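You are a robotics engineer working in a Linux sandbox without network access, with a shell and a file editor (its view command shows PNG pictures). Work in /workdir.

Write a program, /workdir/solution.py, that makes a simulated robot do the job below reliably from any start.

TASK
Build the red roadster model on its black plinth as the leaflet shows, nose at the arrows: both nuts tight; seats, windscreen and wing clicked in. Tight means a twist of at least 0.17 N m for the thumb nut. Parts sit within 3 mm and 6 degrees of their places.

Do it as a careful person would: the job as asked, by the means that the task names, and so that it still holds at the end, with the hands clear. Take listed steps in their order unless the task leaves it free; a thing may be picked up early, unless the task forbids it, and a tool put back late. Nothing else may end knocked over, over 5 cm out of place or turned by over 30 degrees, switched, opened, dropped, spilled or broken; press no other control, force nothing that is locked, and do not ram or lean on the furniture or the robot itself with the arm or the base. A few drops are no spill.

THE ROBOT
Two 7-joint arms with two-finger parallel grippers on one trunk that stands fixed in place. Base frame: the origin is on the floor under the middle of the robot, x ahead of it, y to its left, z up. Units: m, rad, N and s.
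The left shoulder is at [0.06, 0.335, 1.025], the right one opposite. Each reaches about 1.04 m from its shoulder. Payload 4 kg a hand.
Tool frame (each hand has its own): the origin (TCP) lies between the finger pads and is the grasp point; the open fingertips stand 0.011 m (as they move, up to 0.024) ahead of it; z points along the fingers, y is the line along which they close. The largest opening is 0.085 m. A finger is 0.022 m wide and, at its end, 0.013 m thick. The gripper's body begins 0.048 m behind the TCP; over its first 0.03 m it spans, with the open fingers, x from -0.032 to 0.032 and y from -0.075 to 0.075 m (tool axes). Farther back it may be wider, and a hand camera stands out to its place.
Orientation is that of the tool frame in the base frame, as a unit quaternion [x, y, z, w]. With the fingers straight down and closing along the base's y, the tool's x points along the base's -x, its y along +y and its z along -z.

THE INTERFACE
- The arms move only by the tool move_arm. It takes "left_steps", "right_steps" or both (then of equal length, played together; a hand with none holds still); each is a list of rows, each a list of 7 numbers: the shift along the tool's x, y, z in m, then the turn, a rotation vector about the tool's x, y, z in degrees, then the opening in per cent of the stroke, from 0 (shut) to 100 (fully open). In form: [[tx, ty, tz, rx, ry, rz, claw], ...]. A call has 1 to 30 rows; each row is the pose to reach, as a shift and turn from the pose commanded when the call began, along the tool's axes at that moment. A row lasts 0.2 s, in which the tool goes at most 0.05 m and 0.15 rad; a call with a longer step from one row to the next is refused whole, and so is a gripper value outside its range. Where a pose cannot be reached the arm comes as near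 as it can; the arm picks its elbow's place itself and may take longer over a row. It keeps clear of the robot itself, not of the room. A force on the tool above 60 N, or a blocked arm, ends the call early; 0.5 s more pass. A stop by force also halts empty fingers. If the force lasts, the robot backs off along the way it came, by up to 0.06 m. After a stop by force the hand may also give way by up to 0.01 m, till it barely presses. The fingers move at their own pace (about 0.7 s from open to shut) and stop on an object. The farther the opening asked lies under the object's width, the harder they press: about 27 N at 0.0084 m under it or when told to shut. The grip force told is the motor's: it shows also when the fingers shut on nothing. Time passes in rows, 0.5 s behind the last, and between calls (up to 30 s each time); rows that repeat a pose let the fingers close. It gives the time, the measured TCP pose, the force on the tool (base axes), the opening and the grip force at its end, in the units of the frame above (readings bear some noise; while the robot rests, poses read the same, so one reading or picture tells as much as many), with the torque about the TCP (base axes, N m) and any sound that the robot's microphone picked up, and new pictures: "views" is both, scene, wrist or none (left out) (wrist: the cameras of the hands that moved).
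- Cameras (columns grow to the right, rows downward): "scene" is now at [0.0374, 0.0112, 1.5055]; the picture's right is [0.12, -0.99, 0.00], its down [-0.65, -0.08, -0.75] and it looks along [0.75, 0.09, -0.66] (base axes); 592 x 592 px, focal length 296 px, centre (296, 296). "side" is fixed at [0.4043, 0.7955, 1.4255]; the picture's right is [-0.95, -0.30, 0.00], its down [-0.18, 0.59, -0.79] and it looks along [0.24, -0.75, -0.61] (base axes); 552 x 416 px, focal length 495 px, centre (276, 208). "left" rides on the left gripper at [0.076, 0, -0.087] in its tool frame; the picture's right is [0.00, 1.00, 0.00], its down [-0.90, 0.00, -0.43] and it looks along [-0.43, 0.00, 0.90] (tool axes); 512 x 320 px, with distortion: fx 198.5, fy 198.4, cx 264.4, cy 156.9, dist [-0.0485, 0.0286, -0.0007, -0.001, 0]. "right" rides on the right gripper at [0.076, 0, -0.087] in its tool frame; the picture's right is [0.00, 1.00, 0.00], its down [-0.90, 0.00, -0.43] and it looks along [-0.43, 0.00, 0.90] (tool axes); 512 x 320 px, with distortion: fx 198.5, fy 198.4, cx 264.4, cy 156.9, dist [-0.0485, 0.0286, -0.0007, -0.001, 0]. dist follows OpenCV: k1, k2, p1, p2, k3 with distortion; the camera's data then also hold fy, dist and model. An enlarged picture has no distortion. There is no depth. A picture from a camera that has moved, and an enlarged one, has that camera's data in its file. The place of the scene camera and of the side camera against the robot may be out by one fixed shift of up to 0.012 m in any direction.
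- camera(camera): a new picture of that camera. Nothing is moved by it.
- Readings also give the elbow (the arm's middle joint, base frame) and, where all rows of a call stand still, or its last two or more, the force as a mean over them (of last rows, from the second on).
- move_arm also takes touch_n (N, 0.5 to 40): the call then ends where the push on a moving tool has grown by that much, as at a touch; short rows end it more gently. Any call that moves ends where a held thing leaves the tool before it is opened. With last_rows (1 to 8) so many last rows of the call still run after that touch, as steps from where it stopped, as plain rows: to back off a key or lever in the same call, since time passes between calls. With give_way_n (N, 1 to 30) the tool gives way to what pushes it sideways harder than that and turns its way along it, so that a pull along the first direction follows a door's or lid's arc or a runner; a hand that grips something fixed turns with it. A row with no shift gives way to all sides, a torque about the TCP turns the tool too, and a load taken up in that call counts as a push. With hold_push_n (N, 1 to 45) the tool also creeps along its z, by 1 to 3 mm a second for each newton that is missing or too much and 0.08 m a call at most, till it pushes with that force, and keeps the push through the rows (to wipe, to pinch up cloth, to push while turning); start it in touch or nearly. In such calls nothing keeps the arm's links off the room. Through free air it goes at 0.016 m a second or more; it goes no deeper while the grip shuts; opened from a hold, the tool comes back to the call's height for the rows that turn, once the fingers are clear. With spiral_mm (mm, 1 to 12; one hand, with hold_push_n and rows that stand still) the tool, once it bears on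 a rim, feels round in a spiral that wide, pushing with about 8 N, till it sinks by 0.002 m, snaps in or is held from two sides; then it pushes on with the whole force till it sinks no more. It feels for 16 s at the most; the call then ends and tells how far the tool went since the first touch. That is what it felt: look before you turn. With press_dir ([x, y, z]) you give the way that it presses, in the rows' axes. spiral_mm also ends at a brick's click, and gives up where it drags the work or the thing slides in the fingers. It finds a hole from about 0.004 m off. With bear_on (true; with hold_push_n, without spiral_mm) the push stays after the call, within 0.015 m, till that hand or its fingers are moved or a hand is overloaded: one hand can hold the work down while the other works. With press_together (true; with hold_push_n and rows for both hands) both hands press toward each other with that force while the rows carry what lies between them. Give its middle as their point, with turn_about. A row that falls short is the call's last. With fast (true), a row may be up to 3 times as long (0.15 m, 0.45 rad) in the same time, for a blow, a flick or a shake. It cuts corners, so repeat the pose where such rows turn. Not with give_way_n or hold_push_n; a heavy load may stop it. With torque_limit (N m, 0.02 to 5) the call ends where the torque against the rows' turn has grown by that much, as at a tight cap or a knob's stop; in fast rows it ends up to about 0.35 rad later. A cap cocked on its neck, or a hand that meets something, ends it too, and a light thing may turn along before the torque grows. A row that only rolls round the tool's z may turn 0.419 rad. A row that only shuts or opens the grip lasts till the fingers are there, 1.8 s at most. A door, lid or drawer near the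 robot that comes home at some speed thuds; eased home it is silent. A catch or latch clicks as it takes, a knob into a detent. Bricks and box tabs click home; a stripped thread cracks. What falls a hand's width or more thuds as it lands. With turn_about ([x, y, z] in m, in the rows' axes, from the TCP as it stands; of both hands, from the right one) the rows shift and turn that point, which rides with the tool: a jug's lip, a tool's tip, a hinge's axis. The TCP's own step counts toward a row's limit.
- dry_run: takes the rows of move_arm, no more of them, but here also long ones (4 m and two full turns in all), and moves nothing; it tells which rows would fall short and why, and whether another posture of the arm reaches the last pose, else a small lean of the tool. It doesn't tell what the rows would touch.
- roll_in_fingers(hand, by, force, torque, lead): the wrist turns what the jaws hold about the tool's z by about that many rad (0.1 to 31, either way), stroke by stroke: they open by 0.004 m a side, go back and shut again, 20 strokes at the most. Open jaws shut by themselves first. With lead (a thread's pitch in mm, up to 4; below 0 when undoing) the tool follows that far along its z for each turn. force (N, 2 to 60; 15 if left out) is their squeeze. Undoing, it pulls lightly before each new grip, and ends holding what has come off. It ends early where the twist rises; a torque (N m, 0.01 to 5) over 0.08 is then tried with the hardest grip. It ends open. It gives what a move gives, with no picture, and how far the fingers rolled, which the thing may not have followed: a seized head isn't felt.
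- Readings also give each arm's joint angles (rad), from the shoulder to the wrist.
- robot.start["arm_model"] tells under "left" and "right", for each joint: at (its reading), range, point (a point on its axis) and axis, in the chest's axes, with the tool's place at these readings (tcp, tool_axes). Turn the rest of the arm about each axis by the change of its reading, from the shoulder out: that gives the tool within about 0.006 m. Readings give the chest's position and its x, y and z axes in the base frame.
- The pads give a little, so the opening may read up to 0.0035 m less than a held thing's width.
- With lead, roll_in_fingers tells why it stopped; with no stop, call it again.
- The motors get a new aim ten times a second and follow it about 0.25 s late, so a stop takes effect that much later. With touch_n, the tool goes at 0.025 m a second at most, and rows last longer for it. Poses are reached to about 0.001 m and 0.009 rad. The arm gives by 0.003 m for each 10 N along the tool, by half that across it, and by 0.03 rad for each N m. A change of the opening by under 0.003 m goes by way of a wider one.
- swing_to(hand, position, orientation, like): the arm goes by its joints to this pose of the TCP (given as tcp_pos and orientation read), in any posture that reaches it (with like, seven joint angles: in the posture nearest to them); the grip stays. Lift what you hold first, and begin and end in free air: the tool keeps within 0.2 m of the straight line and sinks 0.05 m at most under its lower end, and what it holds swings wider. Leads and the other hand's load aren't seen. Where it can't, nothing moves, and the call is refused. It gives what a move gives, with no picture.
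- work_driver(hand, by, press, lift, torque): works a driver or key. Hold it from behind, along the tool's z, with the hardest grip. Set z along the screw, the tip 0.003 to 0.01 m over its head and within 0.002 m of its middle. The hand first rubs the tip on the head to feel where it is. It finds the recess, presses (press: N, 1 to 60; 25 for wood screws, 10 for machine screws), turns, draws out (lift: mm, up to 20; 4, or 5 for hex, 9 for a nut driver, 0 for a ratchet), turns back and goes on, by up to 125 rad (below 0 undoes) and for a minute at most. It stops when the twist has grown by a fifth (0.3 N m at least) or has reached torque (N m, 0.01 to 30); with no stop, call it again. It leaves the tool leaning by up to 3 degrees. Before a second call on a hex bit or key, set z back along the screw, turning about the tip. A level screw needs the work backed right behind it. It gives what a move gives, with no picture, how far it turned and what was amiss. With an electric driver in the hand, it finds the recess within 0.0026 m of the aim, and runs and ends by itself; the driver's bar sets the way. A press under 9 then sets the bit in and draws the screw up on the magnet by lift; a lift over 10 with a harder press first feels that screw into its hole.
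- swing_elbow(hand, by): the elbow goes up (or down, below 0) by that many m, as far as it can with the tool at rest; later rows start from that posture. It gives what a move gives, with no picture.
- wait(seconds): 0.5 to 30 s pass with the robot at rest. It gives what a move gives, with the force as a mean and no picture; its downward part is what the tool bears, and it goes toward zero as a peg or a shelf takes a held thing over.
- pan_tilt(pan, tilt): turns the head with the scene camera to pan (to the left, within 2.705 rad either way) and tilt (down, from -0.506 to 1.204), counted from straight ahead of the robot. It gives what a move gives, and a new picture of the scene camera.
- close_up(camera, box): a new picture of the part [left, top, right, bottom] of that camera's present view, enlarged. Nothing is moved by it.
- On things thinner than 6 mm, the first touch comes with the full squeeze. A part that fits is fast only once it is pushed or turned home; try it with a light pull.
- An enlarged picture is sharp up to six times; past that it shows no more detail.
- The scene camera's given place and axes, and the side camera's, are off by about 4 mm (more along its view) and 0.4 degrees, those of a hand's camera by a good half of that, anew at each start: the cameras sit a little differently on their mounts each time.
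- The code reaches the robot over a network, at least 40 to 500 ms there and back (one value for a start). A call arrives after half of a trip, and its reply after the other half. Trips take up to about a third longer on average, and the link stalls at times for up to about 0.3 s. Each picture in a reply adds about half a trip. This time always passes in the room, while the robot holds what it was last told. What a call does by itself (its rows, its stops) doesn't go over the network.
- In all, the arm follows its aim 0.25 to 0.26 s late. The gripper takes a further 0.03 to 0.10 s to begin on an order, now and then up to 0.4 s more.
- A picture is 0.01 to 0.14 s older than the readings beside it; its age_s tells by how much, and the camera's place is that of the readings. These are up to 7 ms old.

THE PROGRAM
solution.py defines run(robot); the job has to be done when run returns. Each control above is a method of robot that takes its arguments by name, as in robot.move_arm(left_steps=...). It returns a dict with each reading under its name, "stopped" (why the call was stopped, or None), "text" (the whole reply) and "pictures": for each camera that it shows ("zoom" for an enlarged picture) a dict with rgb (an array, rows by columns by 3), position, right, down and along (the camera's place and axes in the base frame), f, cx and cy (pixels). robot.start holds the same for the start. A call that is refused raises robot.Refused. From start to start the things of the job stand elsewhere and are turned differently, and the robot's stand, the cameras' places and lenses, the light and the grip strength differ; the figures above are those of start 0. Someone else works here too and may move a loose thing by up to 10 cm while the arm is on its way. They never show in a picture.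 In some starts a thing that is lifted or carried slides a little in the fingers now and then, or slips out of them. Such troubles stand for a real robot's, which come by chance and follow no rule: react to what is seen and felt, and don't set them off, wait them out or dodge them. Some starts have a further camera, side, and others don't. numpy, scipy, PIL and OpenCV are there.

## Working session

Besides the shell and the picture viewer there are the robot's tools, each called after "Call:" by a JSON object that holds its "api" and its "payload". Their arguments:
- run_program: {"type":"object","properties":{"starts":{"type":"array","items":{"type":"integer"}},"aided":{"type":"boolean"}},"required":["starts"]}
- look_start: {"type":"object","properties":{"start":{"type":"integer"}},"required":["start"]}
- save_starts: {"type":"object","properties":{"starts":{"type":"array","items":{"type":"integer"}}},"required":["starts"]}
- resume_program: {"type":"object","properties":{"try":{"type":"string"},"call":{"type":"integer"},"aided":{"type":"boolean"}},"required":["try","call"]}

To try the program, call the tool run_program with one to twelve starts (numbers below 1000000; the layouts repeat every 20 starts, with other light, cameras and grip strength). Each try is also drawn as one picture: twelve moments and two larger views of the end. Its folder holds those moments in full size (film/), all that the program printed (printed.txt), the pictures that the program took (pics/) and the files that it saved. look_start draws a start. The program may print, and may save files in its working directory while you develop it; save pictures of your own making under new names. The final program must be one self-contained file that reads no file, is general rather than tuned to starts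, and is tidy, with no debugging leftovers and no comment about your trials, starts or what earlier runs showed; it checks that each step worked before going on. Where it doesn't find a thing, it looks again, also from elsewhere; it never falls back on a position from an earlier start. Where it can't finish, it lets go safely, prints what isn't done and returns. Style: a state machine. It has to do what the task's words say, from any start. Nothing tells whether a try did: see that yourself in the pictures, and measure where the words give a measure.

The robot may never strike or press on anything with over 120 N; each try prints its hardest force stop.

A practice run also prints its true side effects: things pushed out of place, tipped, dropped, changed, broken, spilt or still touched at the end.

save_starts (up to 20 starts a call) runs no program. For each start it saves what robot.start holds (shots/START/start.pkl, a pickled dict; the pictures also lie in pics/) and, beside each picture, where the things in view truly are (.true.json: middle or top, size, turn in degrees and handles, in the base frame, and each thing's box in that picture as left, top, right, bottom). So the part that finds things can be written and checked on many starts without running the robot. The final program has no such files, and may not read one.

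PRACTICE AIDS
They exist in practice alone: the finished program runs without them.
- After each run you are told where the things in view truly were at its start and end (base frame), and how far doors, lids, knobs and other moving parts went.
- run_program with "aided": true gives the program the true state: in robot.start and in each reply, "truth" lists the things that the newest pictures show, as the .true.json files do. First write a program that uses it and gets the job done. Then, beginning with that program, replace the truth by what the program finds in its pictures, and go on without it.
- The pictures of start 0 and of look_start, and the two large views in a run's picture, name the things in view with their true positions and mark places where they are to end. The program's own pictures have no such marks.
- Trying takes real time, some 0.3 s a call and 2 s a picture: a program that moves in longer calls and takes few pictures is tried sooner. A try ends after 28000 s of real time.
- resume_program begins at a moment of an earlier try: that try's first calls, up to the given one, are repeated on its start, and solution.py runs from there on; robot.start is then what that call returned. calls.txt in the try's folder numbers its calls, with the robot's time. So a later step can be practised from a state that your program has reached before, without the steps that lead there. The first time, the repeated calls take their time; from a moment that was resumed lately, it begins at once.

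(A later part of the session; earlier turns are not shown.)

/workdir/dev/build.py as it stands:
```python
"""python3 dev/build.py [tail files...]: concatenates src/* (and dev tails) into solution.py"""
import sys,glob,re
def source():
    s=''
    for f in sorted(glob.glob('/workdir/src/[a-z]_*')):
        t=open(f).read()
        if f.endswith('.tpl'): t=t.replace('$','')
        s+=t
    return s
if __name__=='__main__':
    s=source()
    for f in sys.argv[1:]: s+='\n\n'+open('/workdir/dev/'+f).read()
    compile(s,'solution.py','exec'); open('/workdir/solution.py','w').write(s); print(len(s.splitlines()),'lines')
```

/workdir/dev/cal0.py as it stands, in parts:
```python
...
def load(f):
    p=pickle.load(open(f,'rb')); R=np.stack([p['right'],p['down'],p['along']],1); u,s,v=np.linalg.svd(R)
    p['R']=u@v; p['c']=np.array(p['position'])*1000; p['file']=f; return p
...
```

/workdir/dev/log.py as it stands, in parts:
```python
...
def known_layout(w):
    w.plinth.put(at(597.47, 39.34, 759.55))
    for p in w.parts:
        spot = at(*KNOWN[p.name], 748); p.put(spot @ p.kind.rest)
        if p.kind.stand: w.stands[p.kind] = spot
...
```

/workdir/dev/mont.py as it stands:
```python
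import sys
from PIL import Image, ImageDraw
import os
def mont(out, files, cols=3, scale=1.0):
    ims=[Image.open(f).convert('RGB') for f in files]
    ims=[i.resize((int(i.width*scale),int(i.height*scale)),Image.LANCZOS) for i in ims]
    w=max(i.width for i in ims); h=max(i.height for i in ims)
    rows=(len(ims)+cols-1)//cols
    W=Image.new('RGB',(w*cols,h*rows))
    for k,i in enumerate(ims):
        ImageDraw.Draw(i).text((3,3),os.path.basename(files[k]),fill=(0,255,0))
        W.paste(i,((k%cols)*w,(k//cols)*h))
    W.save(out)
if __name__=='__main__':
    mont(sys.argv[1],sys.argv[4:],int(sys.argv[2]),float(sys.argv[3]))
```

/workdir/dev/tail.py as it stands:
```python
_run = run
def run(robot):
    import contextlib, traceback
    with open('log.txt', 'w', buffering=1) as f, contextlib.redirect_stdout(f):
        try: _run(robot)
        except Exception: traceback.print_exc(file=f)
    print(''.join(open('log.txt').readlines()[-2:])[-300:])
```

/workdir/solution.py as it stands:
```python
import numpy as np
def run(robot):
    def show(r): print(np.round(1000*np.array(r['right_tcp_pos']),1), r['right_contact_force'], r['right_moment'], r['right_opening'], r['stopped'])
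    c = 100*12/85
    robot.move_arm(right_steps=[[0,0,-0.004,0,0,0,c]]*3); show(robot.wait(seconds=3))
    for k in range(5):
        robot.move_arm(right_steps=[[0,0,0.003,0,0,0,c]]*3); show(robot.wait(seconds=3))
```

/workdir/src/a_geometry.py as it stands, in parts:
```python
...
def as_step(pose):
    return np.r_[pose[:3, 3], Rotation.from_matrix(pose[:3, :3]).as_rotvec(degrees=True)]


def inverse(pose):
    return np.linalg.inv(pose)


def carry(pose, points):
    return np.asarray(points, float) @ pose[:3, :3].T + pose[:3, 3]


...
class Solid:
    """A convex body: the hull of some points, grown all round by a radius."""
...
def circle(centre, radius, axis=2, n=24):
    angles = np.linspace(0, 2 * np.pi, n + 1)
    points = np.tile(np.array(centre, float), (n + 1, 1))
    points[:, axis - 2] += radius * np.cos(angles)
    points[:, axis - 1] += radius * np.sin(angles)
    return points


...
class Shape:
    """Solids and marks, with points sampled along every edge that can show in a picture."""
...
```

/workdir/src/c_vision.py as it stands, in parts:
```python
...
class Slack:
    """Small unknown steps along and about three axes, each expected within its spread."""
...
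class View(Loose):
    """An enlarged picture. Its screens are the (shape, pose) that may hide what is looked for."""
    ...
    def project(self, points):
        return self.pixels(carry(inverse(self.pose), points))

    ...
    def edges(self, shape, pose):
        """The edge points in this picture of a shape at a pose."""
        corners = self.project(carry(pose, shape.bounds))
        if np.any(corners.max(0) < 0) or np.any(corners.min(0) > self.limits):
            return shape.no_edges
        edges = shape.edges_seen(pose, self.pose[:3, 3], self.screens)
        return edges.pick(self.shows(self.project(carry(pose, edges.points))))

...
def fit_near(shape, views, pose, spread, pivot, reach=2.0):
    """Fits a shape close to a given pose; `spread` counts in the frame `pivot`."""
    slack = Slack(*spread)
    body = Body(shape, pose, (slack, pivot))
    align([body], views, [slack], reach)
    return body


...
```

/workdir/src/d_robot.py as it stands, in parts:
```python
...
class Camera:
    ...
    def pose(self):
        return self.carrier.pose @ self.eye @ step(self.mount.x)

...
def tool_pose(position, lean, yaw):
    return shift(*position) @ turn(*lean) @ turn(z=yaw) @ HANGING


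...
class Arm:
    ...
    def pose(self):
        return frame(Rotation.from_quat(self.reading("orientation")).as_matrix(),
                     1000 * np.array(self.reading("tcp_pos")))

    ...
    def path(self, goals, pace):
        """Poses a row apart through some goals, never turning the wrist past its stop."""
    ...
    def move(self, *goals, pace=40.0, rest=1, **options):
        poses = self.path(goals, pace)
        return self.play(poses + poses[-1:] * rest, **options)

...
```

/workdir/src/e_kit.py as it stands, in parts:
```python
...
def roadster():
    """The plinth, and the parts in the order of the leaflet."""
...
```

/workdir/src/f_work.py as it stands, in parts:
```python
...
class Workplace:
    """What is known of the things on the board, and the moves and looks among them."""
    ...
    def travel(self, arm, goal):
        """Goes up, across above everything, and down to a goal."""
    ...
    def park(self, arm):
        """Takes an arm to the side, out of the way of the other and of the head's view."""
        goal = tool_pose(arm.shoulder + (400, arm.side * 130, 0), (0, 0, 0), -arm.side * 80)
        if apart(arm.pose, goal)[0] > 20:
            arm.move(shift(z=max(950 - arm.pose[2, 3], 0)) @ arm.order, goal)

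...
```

```bash
cd /workdir && cat > dev/exp2.py <<'E'
def run(robot):
    w = Workplace(robot); known_layout(w); arm = w.arms[1]; w.park(w.arms[0])
    top = np.array([597.8, -27.2, 830.7])
    OP = {2: 12, 3: 50, 4: 85}[int(os.environ.get('X', 0)) or MODE(robot)]
    arm.aim = OP
    def probe(x, y):
        # tool x along base x, tool y along -base y
        at = lambda z: tool_pose(top + (-x, y, z), (0, 0, 0), 0)
        arm.move(at(32), rest=2); r = arm.move(at(-44), pace=3, touch_n=4)
        z = arm.pose[2, 3] - top[2]
        p = carry(inverse(arm.pose), top)
        print('op %d probe x %d y %d ->' % (OP, x, y), p.round(1), 'tip-rel %.1f' % (p[2] - fingertip(OP)), 'touch' if r['stopped'] else '-')
        arm.move(at(32))
    w.travel(arm, tool_pose(top + (0, 0, 32), (0, 0, 0), 0))
    for y in (8, 17, 22, 27, 32, 37, 42, 47, 52, 58, 64, 70, 76):
        if OP / 2 + y < 95: probe(0, -(OP / 2 + y))
    probe(0, 0)
    for y in (8, 28):
        for x in (13, 16, 19, 23): probe(x, -(OP / 2 + y))
def MODE(robot):
    return MODES[round(robot.start['head pan, tilt'][0], 3)]
E
python3 - <<'E'
import pickle
m={round(pickle.load(open(f'/workdir/shots/{s}/start.pkl','rb'))['head pan, tilt'][0],3):s for s in (2,3,4)}
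open('/workdir/dev/exp2.py','a').write('import os\nMODES = %r\n'%m); print(m)
E
python3 dev/build.py exp2.py tail.py
```

```text
{0.026: 2, 0.166: 3, 0.185: 4}
1321 lines
```

Call:
{"api": "run_program", "payload": {"starts": [2,3]}}

```text
start 2: the program ran to its end; ended at 0 s after 0 calls; force stops 0; side effects: none; picture: runs/012_start2/film.png
truly, at the start (base frame, m): model floor pan middle [0.743, 0.04, 0.764], turned -90.0 degrees; model wheel set middle [0.606, 0.394, 0.77], turned -90.0 degrees; model wheel set middle [0.766, 0.394, 0.77], turned -90.0 degrees; model centre console middle [0.629, -0.21, 0.761], turned -90.0 degrees; model dashboard middle [0.733, -0.176, 0.769], turned -90.0 degrees; model bonnet middle [0.563, 0.29, 0.763], turned -90.0 degrees; model rear deck middle [0.656, 0.29, 0.763], turned -90.0 degrees; left model flank middle [0.836, 0.208, 0.773], turned -90.0 degrees; right model flank middle [0.838, -0.128, 0.773], turned -90.0 degrees; model roll hoop middle [0.746, 0.29, 0.768], turned -90.0 degrees; model seat middle [0.559, -0.185, 0.774], turned -90.0 degrees; model seat middle [0.559, -0.253, 0.774], turned -90.0 degrees; thumb nut middle [0.556, -0.32, 0.753], turned -90.0 degrees; thumb nut middle [0.618, -0.32, 0.753], turned -90.0 degrees; model windscreen middle [0.733, -0.246, 0.766], turned -90.0 degrees; model rear wing middle [0.733, -0.315, 0.765], turned -90.0 degrees
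truly, at the end (base frame, m): model floor pan middle [0.743, 0.04, 0.764], turned -90.0 degrees; model wheel set middle [0.606, 0.394, 0.77], turned -90.0 degrees; model wheel set middle [0.766, 0.394, 0.77], turned -90.0 degrees; model centre console middle [0.629, -0.21, 0.761], turned -90.0 degrees; model dashboard middle [0.733, -0.176, 0.769], turned -90.0 degrees; model bonnet middle [0.563, 0.29, 0.763], turned -90.0 degrees; model rear deck middle [0.656, 0.29, 0.763], turned -90.0 degrees; left model flank middle [0.836, 0.208, 0.773], turned -90.0 degrees; right model flank middle [0.838, -0.128, 0.773], turned -90.0 degrees; model roll hoop middle [0.746, 0.29, 0.768], turned -90.0 degrees; model seat middle [0.559, -0.185, 0.774], turned -90.0 degrees; model seat middle [0.559, -0.253, 0.774], turned -90.0 degrees; thumb nut middle [0.556, -0.32, 0.753], turned -90.0 degrees; thumb nut middle [0.618, -0.32, 0.753], turned -90.0 degrees; model windscreen middle [0.733, -0.246, 0.766], turned -90.0 degrees; model rear wing middle [0.733, -0.315, 0.765], turned -90.0 degrees
                          ^^^^^^^^^^^^
NameError: name 'known_layout' is not defined

start 3: the program ran to its end; ended at 0 s after 0 calls; force stops 0; side effects: none; picture: runs/012_start3/film.png
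truly, at the start (base frame, m): model floor pan middle [0.743, 0.04, 0.764], turned -90.0 degrees; model wheel set middle [0.606, 0.394, 0.77], turned -90.0 degrees; model wheel set middle [0.766, 0.394, 0.77], turned -90.0 degrees; model centre console middle [0.629, -0.21, 0.761], turned -90.0 degrees; model dashboard middle [0.733, -0.176, 0.769], turned -90.0 degrees; model bonnet middle [0.563, 0.29, 0.763], turned -90.0 degrees; model rear deck middle [0.656, 0.29, 0.763], turned -90.0 degrees; left model flank middle [0.836, 0.208, 0.773], turned -90.0 degrees; right model flank middle [0.838, -0.128, 0.773], turned -90.0 degrees; model roll hoop middle [0.746, 0.29, 0.768], turned -90.0 degrees; model seat middle [0.559, -0.185, 0.774], turned -90.0 degrees; model seat middle [0.559, -0.253, 0.774], turned -90.0 degrees; thumb nut middle [0.556, -0.32, 0.753], turned -90.0 degrees; thumb nut middle [0.618, -0.32, 0.753], turned -90.0 degrees; model windscreen middle [0.733, -0.246, 0.766], turned -90.0 degrees; model rear wing middle [0.733, -0.315, 0.765], turned -90.0 degrees
truly, at the end (base frame, m): model floor pan middle [0.743, 0.04, 0.764], turned -90.0 degrees; model wheel set middle [0.606, 0.394, 0.77], turned -90.0 degrees; model wheel set middle [0.766, 0.394, 0.77], turned -90.0 degrees; model centre console middle [0.629, -0.21, 0.761], turned -90.0 degrees; model dashboard middle [0.733, -0.176, 0.769], turned -90.0 degrees; model bonnet middle [0.563, 0.29, 0.763], turned -90.0 degrees; model rear deck middle [0.656, 0.29, 0.763], turned -90.0 degrees; left model flank middle [0.836, 0.208, 0.773], turned -90.0 degrees; right model flank middle [0.838, -0.128, 0.773], turned -90.0 degrees; model roll hoop middle [0.746, 0.29, 0.768],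 turned -90.0 degrees; model seat middle [0.559, -0.185, 0.774], turned -90.0 degrees; model seat middle [0.559, -0.253, 0.774], turned -90.0 degrees; thumb nut middle [0.556, -0.32, 0.753], turned -90.0 degrees; thumb nut middle [0.618, -0.32, 0.753], turned -90.0 degrees; model windscreen middle [0.733, -0.246, 0.766], turned -90.0 degrees; model rear wing middle [0.733, -0.315, 0.765], turned -90.0 degrees
                          ^^^^^^^^^^^^
NameError: name 'known_layout' is not defined
```

```bash
cd /workdir && python3 dev/build.py log.py exp2.py tail.py
```

```text
1402 lines
```

Call:
{"api": "run_program", "payload": {"starts": [2,3]}}

```text
start 2: the program ran to its end; ended at 181 s after 68 calls; force stops 0; side effects: none; picture: runs/013_start2/film.png
truly, at the start (base frame, m): model floor pan middle [0.743, 0.04, 0.764], turned -90.0 degrees; model wheel set middle [0.606, 0.394, 0.77], turned -90.0 degrees; model wheel set middle [0.766, 0.394, 0.77], turned -90.0 degrees; model centre console middle [0.629, -0.21, 0.761], turned -90.0 degrees; model dashboard middle [0.733, -0.176, 0.769], turned -90.0 degrees; model bonnet middle [0.563, 0.29, 0.763], turned -90.0 degrees; model rear deck middle [0.656, 0.29, 0.763], turned -90.0 degrees; left model flank middle [0.836, 0.208, 0.773], turned -90.0 degrees; right model flank middle [0.838, -0.128, 0.773], turned -90.0 degrees; model roll hoop middle [0.746, 0.29, 0.768], turned -90.0 degrees; model seat middle [0.559, -0.185, 0.774], turned -90.0 degrees; model seat middle [0.559, -0.253, 0.774], turned -90.0 degrees; thumb nut middle [0.556, -0.32, 0.753], turned -90.0 degrees; thumb nut middle [0.618, -0.32, 0.753], turned -90.0 degrees; model windscreen middle [0.733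, -0.246, 0.766], turned -90.0 degrees; model rear wing middle [0.733, -0.315, 0.765], turned -90.0 degrees
truly, at the end (base frame, m): model floor pan middle [0.743, 0.04, 0.764], turned -90.0 degrees; model wheel set middle [0.606, 0.394, 0.77], turned -90.0 degrees; model wheel set middle [0.766, 0.394, 0.77], turned -90.0 degrees; model centre console middle [0.629, -0.21, 0.761], turned -90.0 degrees; model dashboard middle [0.733, -0.176, 0.769], turned -90.0 degrees; model bonnet middle [0.563, 0.29, 0.763], turned -90.0 degrees; model rear deck middle [0.656, 0.29, 0.763], turned -90.0 degrees; left model flank middle [0.836, 0.208, 0.773], turned -90.0 degrees; right model flank middle [0.838, -0.128, 0.773], turned -90.0 degrees; model roll hoop middle [0.746, 0.29, 0.768], turned -90.0 degrees; model seat middle [0.559, -0.185, 0.774], turned -90.0 degrees; model seat middle [0.559, -0.253, 0.774], turned -90.0 degrees; thumb nut middle [0.556, -0.32, 0.753], turned -90.0 degrees; thumb nut middle [0.618, -0.32, 0.753], turned -90.0 degrees; model windscreen middle [0.733, -0.246, 0.766], turned -90.0 degrees; model rear wing middle [0.733, -0.315, 0.765], turned -90.0 degrees
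    #67 180s move_arm r {'touch_n': 4} [574.8 -61.3 786.9] F [-0.4, 0.5, -0.2] M [0.04, -0.02, 0.01] open 0.0119 0.1 [] {"right joints allow a turn about the tool's z of": [3.142, -4.189]}
op 12 probe x 23 y -34 -> [ 23.2 -33.9 -43.8] tip-rel -68.3 -

start 3: the program ran to its end; ended at 168 s after 62 calls; force stops 0; side effects: none; picture: runs/013_start3/film.png
truly, at the start (base frame, m): model floor pan middle [0.743, 0.04, 0.764], turned -90.0 degrees; model wheel set middle [0.606, 0.394, 0.77], turned -90.0 degrees; model wheel set middle [0.766, 0.394, 0.77], turned -90.0 degrees; model centre console middle [0.629, -0.21, 0.761], turned -90.0 degrees; model dashboard middle [0.733, -0.176, 0.769], turned -90.0 degrees; model bonnet middle [0.563, 0.29, 0.763], turned -90.0 degrees; model rear deck middle [0.656, 0.29, 0.763], turned -90.0 degrees; left model flank middle [0.836, 0.208, 0.773], turned -90.0 degrees; right model flank middle [0.838, -0.128, 0.773], turned -90.0 degrees; model roll hoop middle [0.746, 0.29, 0.768], turned -90.0 degrees; model seat middle [0.559, -0.185, 0.774], turned -90.0 degrees; model seat middle [0.559, -0.253, 0.774], turned -90.0 degrees; thumb nut middle [0.556, -0.32, 0.753], turned -90.0 degrees; thumb nut middle [0.618, -0.32, 0.753], turned -90.0 degrees; model windscreen middle [0.733, -0.246, 0.766], turned -90.0 degrees; model rear wing middle [0.733, -0.315, 0.765], turned -90.0 degrees
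truly, at the end (base frame, m): model floor pan middle [0.743, 0.04, 0.764], turned -90.0 degrees; model wheel set middle [0.606, 0.394, 0.77], turned -90.0 degrees; model wheel set middle [0.766, 0.394, 0.77], turned -90.0 degrees; model centre console middle [0.629, -0.21, 0.761], turned -90.0 degrees; model dashboard middle [0.733, -0.176, 0.769], turned -90.0 degrees; model bonnet middle [0.563, 0.29, 0.763], turned -90.0 degrees; model rear deck middle [0.656, 0.29, 0.763], turned -90.0 degrees; left model flank middle [0.836, 0.208, 0.773], turned -90.0 degrees; right model flank middle [0.838, -0.128, 0.773], turned -90.0 degrees; model roll hoop middle [0.746, 0.29, 0.768], turned -90.0 degrees; model seat middle [0.559, -0.185, 0.774], turned -90.0 degrees; model seat middle [0.559, -0.253, 0.774], turned -90.0 degrees; thumb nut middle [0.556, -0.32, 0.753], turned -90.0 degrees; thumb nut middle [0.618, -0.32, 0.753], turned -90.0 degrees; model windscreen middle [0.733, -0.246, 0.766], turned -90.0 degrees; model rear wing middle [0.733, -0.315, 0.765], turned -90.0 degrees
    #61 167s move_arm r {'touch_n': 4} [575.  -81.2 786.4] F [0.2, 1.0, -0.9] M [0.0, 0.03, -0.01] open 0.0502 0.1 [] {"right joints allow a turn about the tool's z of": [3.316, -4.189]}
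op 50 probe x 23 y -53 -> [ 22.4 -54.1 -44.3] tip-rel -65.4 -
```

```bash
cd /workdir && paste <(grep "^op" runs/013_start2/log.txt) <(grep "^op" runs/013_start3/log.txt)
```

```text
op 12 probe x 0 y -14 -> [ -0.8 -13.6  24.3] tip-rel -0.2 touch	op 50 probe x 0 y -33 -> [  0.2 -33.7  20.9] tip-rel -0.2 touch
op 12 probe x 0 y -23 -> [ -0.5 -23.4 -16.1] tip-rel -40.6 touch	op 50 probe x 0 y -42 -> [ -0.9 -42.8 -19.6] tip-rel -40.7 touch
op 12 probe x 0 y -28 -> [  0.1 -27.9 -17.5] tip-rel -42.0 touch	op 50 probe x 0 y -47 -> [  1.6 -47.5 -21.3] tip-rel -42.4 touch
op 12 probe x 0 y -33 -> [  0.2 -32.   -6.5] tip-rel -31.0 touch	op 50 probe x 0 y -52 -> [  0.3 -51.1 -18.9] tip-rel -40.0 touch
op 12 probe x 0 y -38 -> [ -0.3 -38.2  -4.4] tip-rel -28.9 touch	op 50 probe x 0 y -57 -> [ -0.7 -57.  -16.3] tip-rel -37.4 touch
op 12 probe x 0 y -43 -> [ -0.5 -43.9  -6.4] tip-rel -30.9 touch	op 50 probe x 0 y -62 -> [ -0.3 -62.2 -16.9] tip-rel -38.0 touch
op 12 probe x 0 y -48 -> [  0.7 -48.1 -43.9] tip-rel -68.4 -	op 50 probe x 0 y -67 -> [  0.1 -66.9 -44. ] tip-rel -65.1 -
op 12 probe x 0 y -53 -> [  0.1 -52.8 -44.7] tip-rel -69.2 -	op 50 probe x 0 y -72 -> [ -0.9 -71.8 -44.1] tip-rel -65.2 -
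op 12 probe x 0 y -58 -> [  0.1 -58.8 -43.7] tip-rel -68.2 -	op 50 probe x 0 y -77 -> [ -0.3 -77.7 -44.4] tip-rel -65.5 -
op 12 probe x 0 y -64 -> [  0.1 -64.  -45.2] tip-rel -69.7 -	op 50 probe x 0 y -83 -> [  0.8 -82.6 -44.1] tip-rel -65.2 -
op 12 probe x 0 y -70 -> [ -0.6 -70.5 -43.7] tip-rel -68.2 -	op 50 probe x 0 y -89 -> [ -0.3 -88.9 -44.3] tip-rel -65.4 -
op 12 probe x 0 y -76 -> [  0.5 -75.9 -44.9] tip-rel -69.4 -	op 50 probe x 0 y 0 -> [ -0.3  -0.5 -44.1] tip-rel -65.2 -
op 12 probe x 0 y -82 -> [  0.4 -82.2 -44.6] tip-rel -69.1 -	op 50 probe x 13 y -33 -> [ 12.7 -32.   21.2] tip-rel 0.1 touch
op 12 probe x 0 y 0 -> [  0.   -0.6 -40.4] tip-rel -64.9 touch	op 50 probe x 16 y -33 -> [ 17.4 -33.2 -17.3] tip-rel -38.4 touch
op 12 probe x 13 y -14 -> [ 12.6 -14.5  24.5] tip-rel -0.0 touch	op 50 probe x 19 y -33 -> [ 19.4 -33.4 -17.3] tip-rel -38.4 touch
op 12 probe x 16 y -14 -> [ 16.5 -13.4 -13.6] tip-rel -38.1 touch	op 50 probe x 23 y -33 -> [ 23.1 -33.1 -45.3] tip-rel -66.4 -
op 12 probe x 19 y -14 -> [ 18.9 -14.3 -13.9] tip-rel -38.4 touch	op 50 probe x 13 y -53 -> [ 13.2 -53.2 -44.3] tip-rel -65.4 -
op 12 probe x 23 y -14 -> [ 23.8 -14.  -44.7] tip-rel -69.2 -	op 50 probe x 16 y -53 -> [ 16.2 -53.3 -44.7] tip-rel -65.8 -
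op 12 probe x 13 y -34 -> [ 13.4 -34.5 -43.8] tip-rel -68.3 -	op 50 probe x 19 y -53 -> [ 20.2 -52.9 -44. ] tip-rel -65.1 -
op 12 probe x 16 y -34 -> [ 16.6 -35.3 -43.3] tip-rel -67.8 -	op 50 probe x 23 y -53 -> [ 22.4 -54.1 -44.3] tip-rel -65.4 -
op 12 probe x 19 y -34 -> [ 19.2 -32.9 -44.3] tip-rel -68.8 -	
op 12 probe x 23 y -34 -> [ 23.2 -33.9 -43.8] tip-rel -68.3 -	
```

```bash
cd /workdir && python3 - <<'E'
s=open('src/b_parts.tpl').read()
old=s[s.index("    links = [(11, [(0, 0)"):s.index("    return Shape([Solid([(x, side * (pad + y)")]
new='''    lug = -0.31 * opening - tip
    links = [(11, [(0, 0), (11, 0), (14, -20), (14, -38), (0, -38)]),
             (8, [(7, -36), (32, -42), (32, -57), (5, -50)]),
             (8, [(28, lug), (39, lug), (39, -80), (28, -80)]),
             (20, [(1, -42), (13, -38), (25, -57), (62 - pad, -80 - tip), (7 - pad, -80 - tip)])]
'''
open('src/b_parts.tpl','w').write(s.replace(old,new))
E
cat > dev/off.py <<'E'
"""offline helpers: the program's namespace, and views dumped by log.py"""
import sys,pickle,glob,numpy as np,cv2
sys.path.insert(0,'/workdir/dev'); import build
exec(compile(build.source(),'sol','exec'),globals())
np.set_printoptions(precision=2,suppress=True,linewidth=200)
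PL,PARTS=roadster(); SHAPES={p.kind.name:p.shape for p in (PL,*PARTS)}; SHAPES.update({p.kind.name+' stand':p.kind.stand for p in PARTS if p.kind.stand})
KINDS={p.kind.name:p.kind for p in (PL,*PARTS)}
def shp(n): return SHAPES[n] if n in SHAPES else palm_shape() if n=='palm' else fingers_shape(round(n-28))
def loadv(f):
    d=pickle.load(open(f,'rb')); g=d['given']; m=Slack(*[2.5]*3,*[0.3]*3); m.x=as_step(d['mount'])
    v=View(dict(rgb=cv2.imdecode(d['png'],1),f=d['f'],cx=d['centre'][0]+.5,cy=d['centre'][1]+.5,right=g[:3,0],down=g[:3,1],along=g[:3,2],position=g[:3,3]/1000),m)
    v.screens=[(shp(n),p) for n,p in d['screens']]; return v,d
def overlay(view, items, name):
    im = np.ascontiguousarray(np.clip(view.rgb, 0, 255).astype(np.uint8))
    for k, (shape, pose) in enumerate(items):
        e = view.edges(shape, pose)
        if not len(e.index): continue
        for p, r in zip(view.project(carry(pose, e.points)), e.rim):
            cv2.circle(im, tuple(int(round(a * 16)) for a in p), 8, ((0, 255, 0) if r else (0, 200, 255)) if k == 0 else (255, 0, 255), -1, cv2.LINE_AA, 4)
    cv2.imwrite(name, im[..., ::-1])
E
cat > /tmp/pads.py <<'E'
import sys; sys.path.insert(0,'/workdir/dev')
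from off import *
def pads(op,th=6.5,hw=11,ln=37.5):
    t=fingertip(op); return Shape([box(-hw,hw,s*op/2,s*(op/2+th),t-ln,t,GREY) for s in (1,-1)],spacing=0.7)
k=0
for f in sorted(glob.glob('/workdir/runs/00[89]_start*/f*_0.pkl')):
    if not any(n in f for n in ('console','nut','seat','flank','winds','dash')): continue
    v,d=loadv(f)
    fs=[(n,p) for n,p in d['screens'] if not isinstance(n,str)]
    n,p=min(fs,key=lambda a:np.linalg.norm(a[1][:3,3]-v.pose[:3,3])); op=n-28
    if op>45: continue
    v.screens=[]; s=pads(op)
    b=fit_near(s,[v],p,(2,2,2,0,0,0),p,2.0)
    if b.count>100: print(f[14:-6],op,'%.2f'%b.score,b.count,b.joints[0][0].x[:3]); overlay(v,[(s,b.pose)],'/tmp/p%d.jpg'%k); k+=1
E
python3 /tmp/pads.py; python3 dev/mont.py /tmp/m.png 3 1.0 /tmp/p{1,4,8}.jpg
```

```text
008_start1/f018_dashboard -14.0 0.45 367 [-0.02 -0.98  3.31]
008_start1/f023_centre_console -16.0 0.47 404 [-7.33  0.77  6.12]
008_start1/f028_left_seat 1.0 0.21 404 [-1.32  0.95  2.03]
008_start1/f033_right_seat 1.0 0.25 404 [-1.19  1.15  2.82]
008_start2/f018_dashboard -14.0 0.46 404 [ 1.74  0.42 -1.04]
008_start2/f023_centre_console -16.0 0.51 404 [-6.66  0.14  5.81]
008_start2/f028_left_seat 1.0 0.40 378 [-1.67  1.02  3.52]
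008_start2/f033_right_seat 1.0 0.42 377 [-1.25  0.81  1.64]
008_start2/f048_front_nut -4.0 0.16 232 [2.46 0.6  0.62]
008_start2/f050_front_nut -4.0 0.21 232 [2.48 0.44 0.63]
008_start2/f052_front_nut 10.0 0.20 404 [ 0.15  1.03 -0.26]
008_start2/f053_front_nut 10.0 0.18 404 [-1.23  0.55  3.57]
008_start2/f057_rear_nut -4.0 0.17 232 [ 2.1  -1.2  -0.13]
008_start2/f059_rear_nut -4.0 0.17 232 [ 2.69  0.88 -0.72]
008_start2/f061_rear_nut 9.0 0.21 404 [-2.83  0.49  4.56]
008_start2/f062_rear_nut 9.0 0.20 404 [-2.23  0.67  3.75]
008_start2/f066_left_flank -15.0 0.41 404 [-0.27 -0.35  2.67]
008_start3/f018_dashboard -14.0 0.51 404 [-3.09  0.99  5.11]
008_start3/f023_centre_console -16.0 0.50 404 [-6.77 -0.18  5.72]
008_start3/f025_centre_console -16.0 0.43 404 [-7.52 -0.2   4.94]
008_start3/f030_left_seat 1.0 0.35 404 [-1.87 -0.1   4.16]
008_start3/f035_right_seat 1.0 0.35 404 [-2.66  0.1   2.21]
008_start3/f050_front_nut -3.0 0.21 232 [1.61 1.92 0.71]
008_start3/f052_front_nut -3.0 0.19 232 [ 2.29 -1.47  0.12]
008_start3/f054_front_nut 10.0 0.21 404 [-1.48  0.38  0.96]
008_start3/f055_front_nut 10.0 0.17 404 [-2.08  0.57  1.27]
008_start3/f059_rear_nut -3.0 0.20 232 [2.8  1.87 0.08]
008_start3/f061_rear_nut -3.0 0.09 232 [-0.01  1.91 -0.75]
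008_start3/f063_rear_nut 10.0 0.15 404 [-1.46  1.26  1.3 ]
008_start3/f064_rear_nut 10.0 0.13 404 [-2.39  1.08  2.92]
009_start2/f002_left_flank -16.0 0.37 404 [-3.83 -0.55  0.82]
009_start2/f007_right_flank -15.0 0.41 404 [-5.26 -0.58  6.91]
009_start2/f012_windscreen -28.0 0.31 404 [-5.16 -1.11  2.63]
009_start2/f014_windscreen -20.0 0.56 404 [ 3.56  0.17 -5.97]
```

View /tmp/m.png

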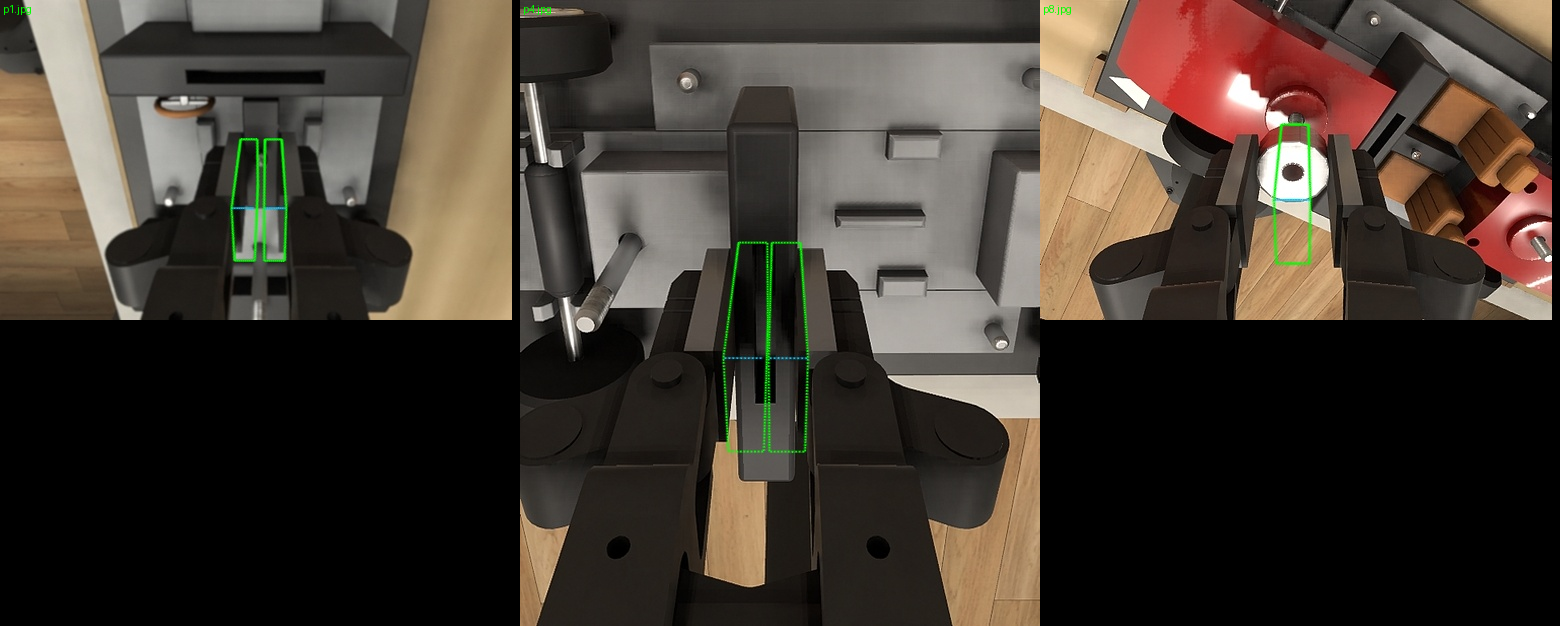

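```bash
cd /workdir && sed -i 's/round(n-28)/round(n)/' dev/off.py && sed -i 's/op=n-28/op=n/' /tmp/pads.py && python3 /tmp/pads.py; python3 dev/mont.py /tmp/m.png 3 1.0 /tmp/p{1,4,8}.jpg
```

```text
008_start1/f018_dashboard 14.0 0.55 404 [-0.74  0.12 -0.38]
008_start1/f023_centre_console 12.0 0.56 404 [-1.22  1.06  2.54]
008_start1/f028_left_seat 29.0 0.47 509 [-0.46  0.78  2.3 ]
008_start1/f033_right_seat 29.0 0.48 510 [-0.26  1.05 -1.52]
008_start2/f018_dashboard 14.0 0.56 404 [-1.16 -0.59 -0.07]
008_start2/f023_centre_console 12.0 0.60 404 [-1.36  0.35  0.12]
008_start2/f028_left_seat 29.0 0.56 490 [-1.01  0.84  0.34]
008_start2/f033_right_seat 29.0 0.56 490 [-1.05  0.44  1.95]
008_start2/f048_front_nut 24.0 0.65 482 [ 0.36 -0.06  0.96]
008_start2/f050_front_nut 24.0 0.66 483 [ 0.1  -0.29  1.21]
008_start2/f052_front_nut 38.0 0.71 576 [ 0.35 -0.26  1.08]
008_start2/f053_front_nut 38.0 0.69 576 [ 0.09 -0.05  1.19]
008_start2/f057_rear_nut 24.0 0.67 482 [0.44 0.01 0.87]
008_start2/f059_rear_nut 24.0 0.64 484 [0.58 0.08 0.97]
008_start2/f061_rear_nut 37.0 0.68 576 [ 0.69  0.36 -0.5 ]
008_start2/f062_rear_nut 37.0 0.69 576 [ 0.67  0.44 -0.64]
008_start2/f066_left_flank 13.0 0.60 404 [-1.91 -0.26  2.76]
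008_start3/f018_dashboard 14.0 0.59 404 [-1.88 -0.58 -0.36]
008_start3/f023_centre_console 12.0 0.59 404 [-1.16 -0.08 -0.07]
008_start3/f025_centre_console 12.0 0.59 404 [-1.72 -0.12  2.65]
008_start3/f030_left_seat 29.0 0.50 550 [-0.85 -0.13 -0.96]
008_start3/f035_right_seat 29.0 0.50 547 [-0.96  0.06  0.69]
008_start3/f050_front_nut 25.0 0.62 436 [-1.25 -0.49  2.26]
008_start3/f052_front_nut 25.0 0.63 438 [-1.14 -0.36  2.29]
008_start3/f054_front_nut 38.0 0.68 576 [ 0.41 -0.46  0.29]
008_start3/f055_front_nut 38.0 0.67 576 [ 0.43 -0.31  0.22]
008_start3/f059_rear_nut 25.0 0.61 436 [-1.21 -0.43  2.25]
008_start3/f061_rear_nut 25.0 0.61 441 [-1.21 -0.44  2.29]
008_start3/f063_rear_nut 38.0 0.68 576 [0.05 0.66 0.23]
008_start3/f064_rear_nut 38.0 0.67 576 [-0.    0.65  0.4 ]
009_start2/f002_left_flank 12.0 0.55 404 [ 0.62 -0.62  0.63]
009_start2/f007_right_flank 13.0 0.53 404 [-1.26  0.49  2.45]
009_start2/f012_windscreen 0.0 0.57 232 [-6.48 -0.4   8.1 ]
009_start2/f014_windscreen 8.0 0.68 404 [ 0.84  0.01 -0.03]
```

View /tmp/m.png

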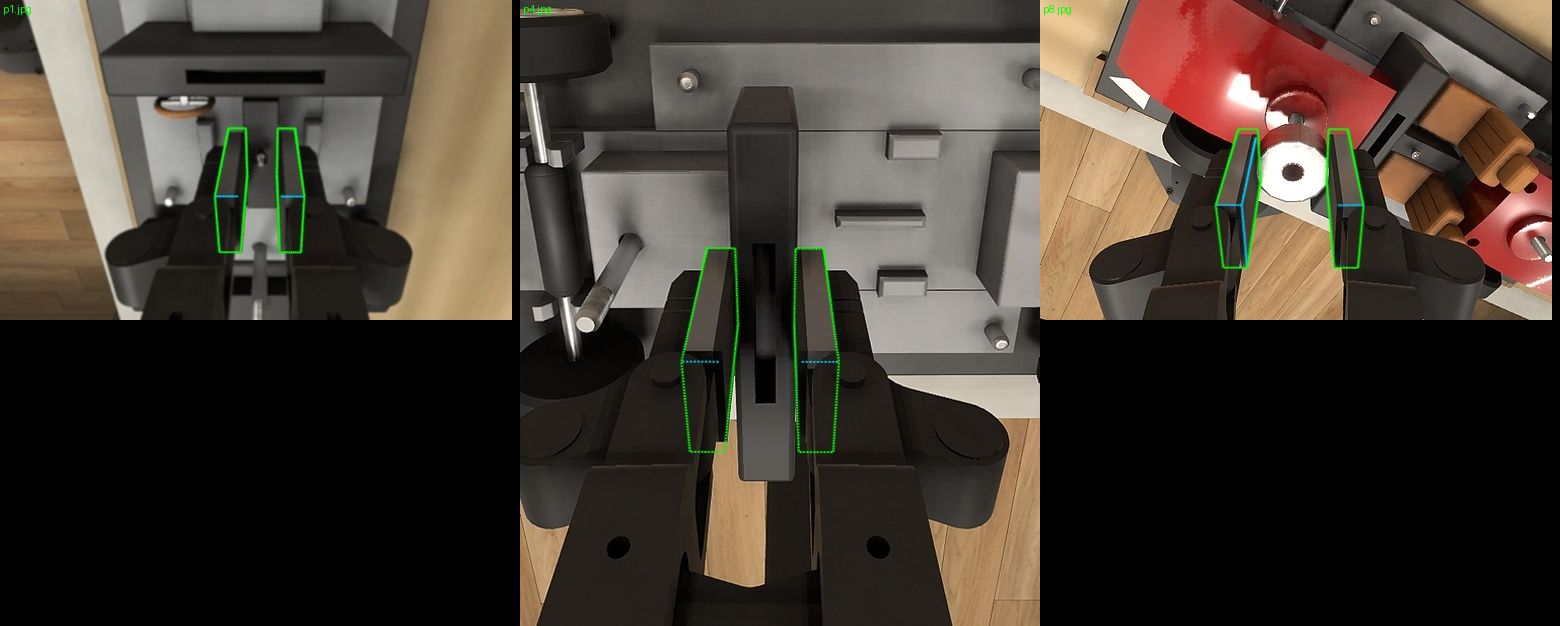

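```bash
cd /workdir && cat dev/load.py | head -30; python3 - <<'E'
import pickle,cv2,numpy as np
ims=[]
for f in ['runs/006_start0','runs/007_start1','runs/007_start2','runs/007_start3']:
    d=pickle.load(open(f+'/scene.pkl','rb')); print({k:(v.shape if hasattr(v,'shape') else type(v)) for k,v in d.items()} if isinstance(d,dict) else type(d))
E
```

```text
import sys,glob,pickle,time,os; sys.path.insert(0,'/workdir/dev')
from pfit import *
class Cam2:
    def __init__(s,m,name): s.mount=m; s.name=name; s.spread=np.repeat((2.5,.3),3)
def loadview(f):
    d=pickle.load(open(f,'rb')); g=d['given']
    pic=dict(rgb=cv2.imdecode(d['png'],1),right=g[:3,0],down=g[:3,1],along=g[:3,2],position=g[:3,3]/1000,f=d['f'],cx=d['centre'][0]+.5,cy=d['centre'][1]+.5)
    v=View(pic,Cam2(d['mount'],d['camera'])); v.d=d; v.name=f.split('/')[-1][:-4]; v.h=int(d['camera']=='right'); return v
from ortho import ortho as _o, sheet
def ortho(v,pose,axis,level,ur,vr,s=6,gain=1.0):
    u=np.arange(ur[0],ur[1],1/s); w=np.arange(vr[1],vr[0],-1/s); U,V=np.meshgrid(u,w)
    P=np.zeros(U.shape+(3,)); o=[i for i in range(3) if i!=axis]; P[...,o[0]]=U; P[...,o[1]]=V; P[...,axis]=level
    uv=v.project(carry(pose,P)).astype(np.float32)
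    im=cv2.remap(v.rgb,uv[...,0],uv[...,1],cv2.INTER_CUBIC)
    im=(255*(im/255.)**(1/gain)).astype(np.uint8); ov=im.copy()
    for a in range(int(np.ceil(ur[0]/10))*10,int(ur[1]),10):
        x=int(round((a-ur[0])*s)); cv2.line(ov,(x,0),(x,im.shape[0]),(0,255,255),1)
    for a in range(int(np.ceil(vr[0]/10))*10,int(vr[1]),10):
        y=int(round((vr[1]-a)*s)); cv2.line(ov,(0,y),(im.shape[1],y),(0,255,255),1)
    im=cv2.addWeighted(im,.8,ov,.2,0)
    for a in range(int(np.ceil(ur[0]/10))*10,int(ur[1]),10): cv2.putText(im,str(a),(int((a-ur[0])*s)-10,12),0,.38,(0,0,255),1)
    for a in range(int(np.ceil(vr[0]/10))*10,int(vr[1]),10): cv2.putText(im,str(a),(0,int((vr[1]-a)*s)+4),0,.38,(0,0,255),1)
    return im
{'png': (2447928,), 'given': (4, 4), 'mount': (4, 4), 'camera': <class 'str'>, 'f': <class 'float'>, 'centre': (2,)}
{'png': (1150344,), 'given': (4, 4), 'mount': (4, 4), 'camera': <class 'str'>, 'f': <class 'float'>, 'centre': (2,)}
{'png': (1167144,), 'given': (4, 4), 'mount': (4, 4), 'camera': <class 'str'>, 'f': <class 'float'>, 'centre': (2,)}
{'png': (2507723,), 'given': (4, 4), 'mount': (4, 4), 'camera': <class 'str'>, 'f': <class 'float'>, 'centre': (2,)}
```

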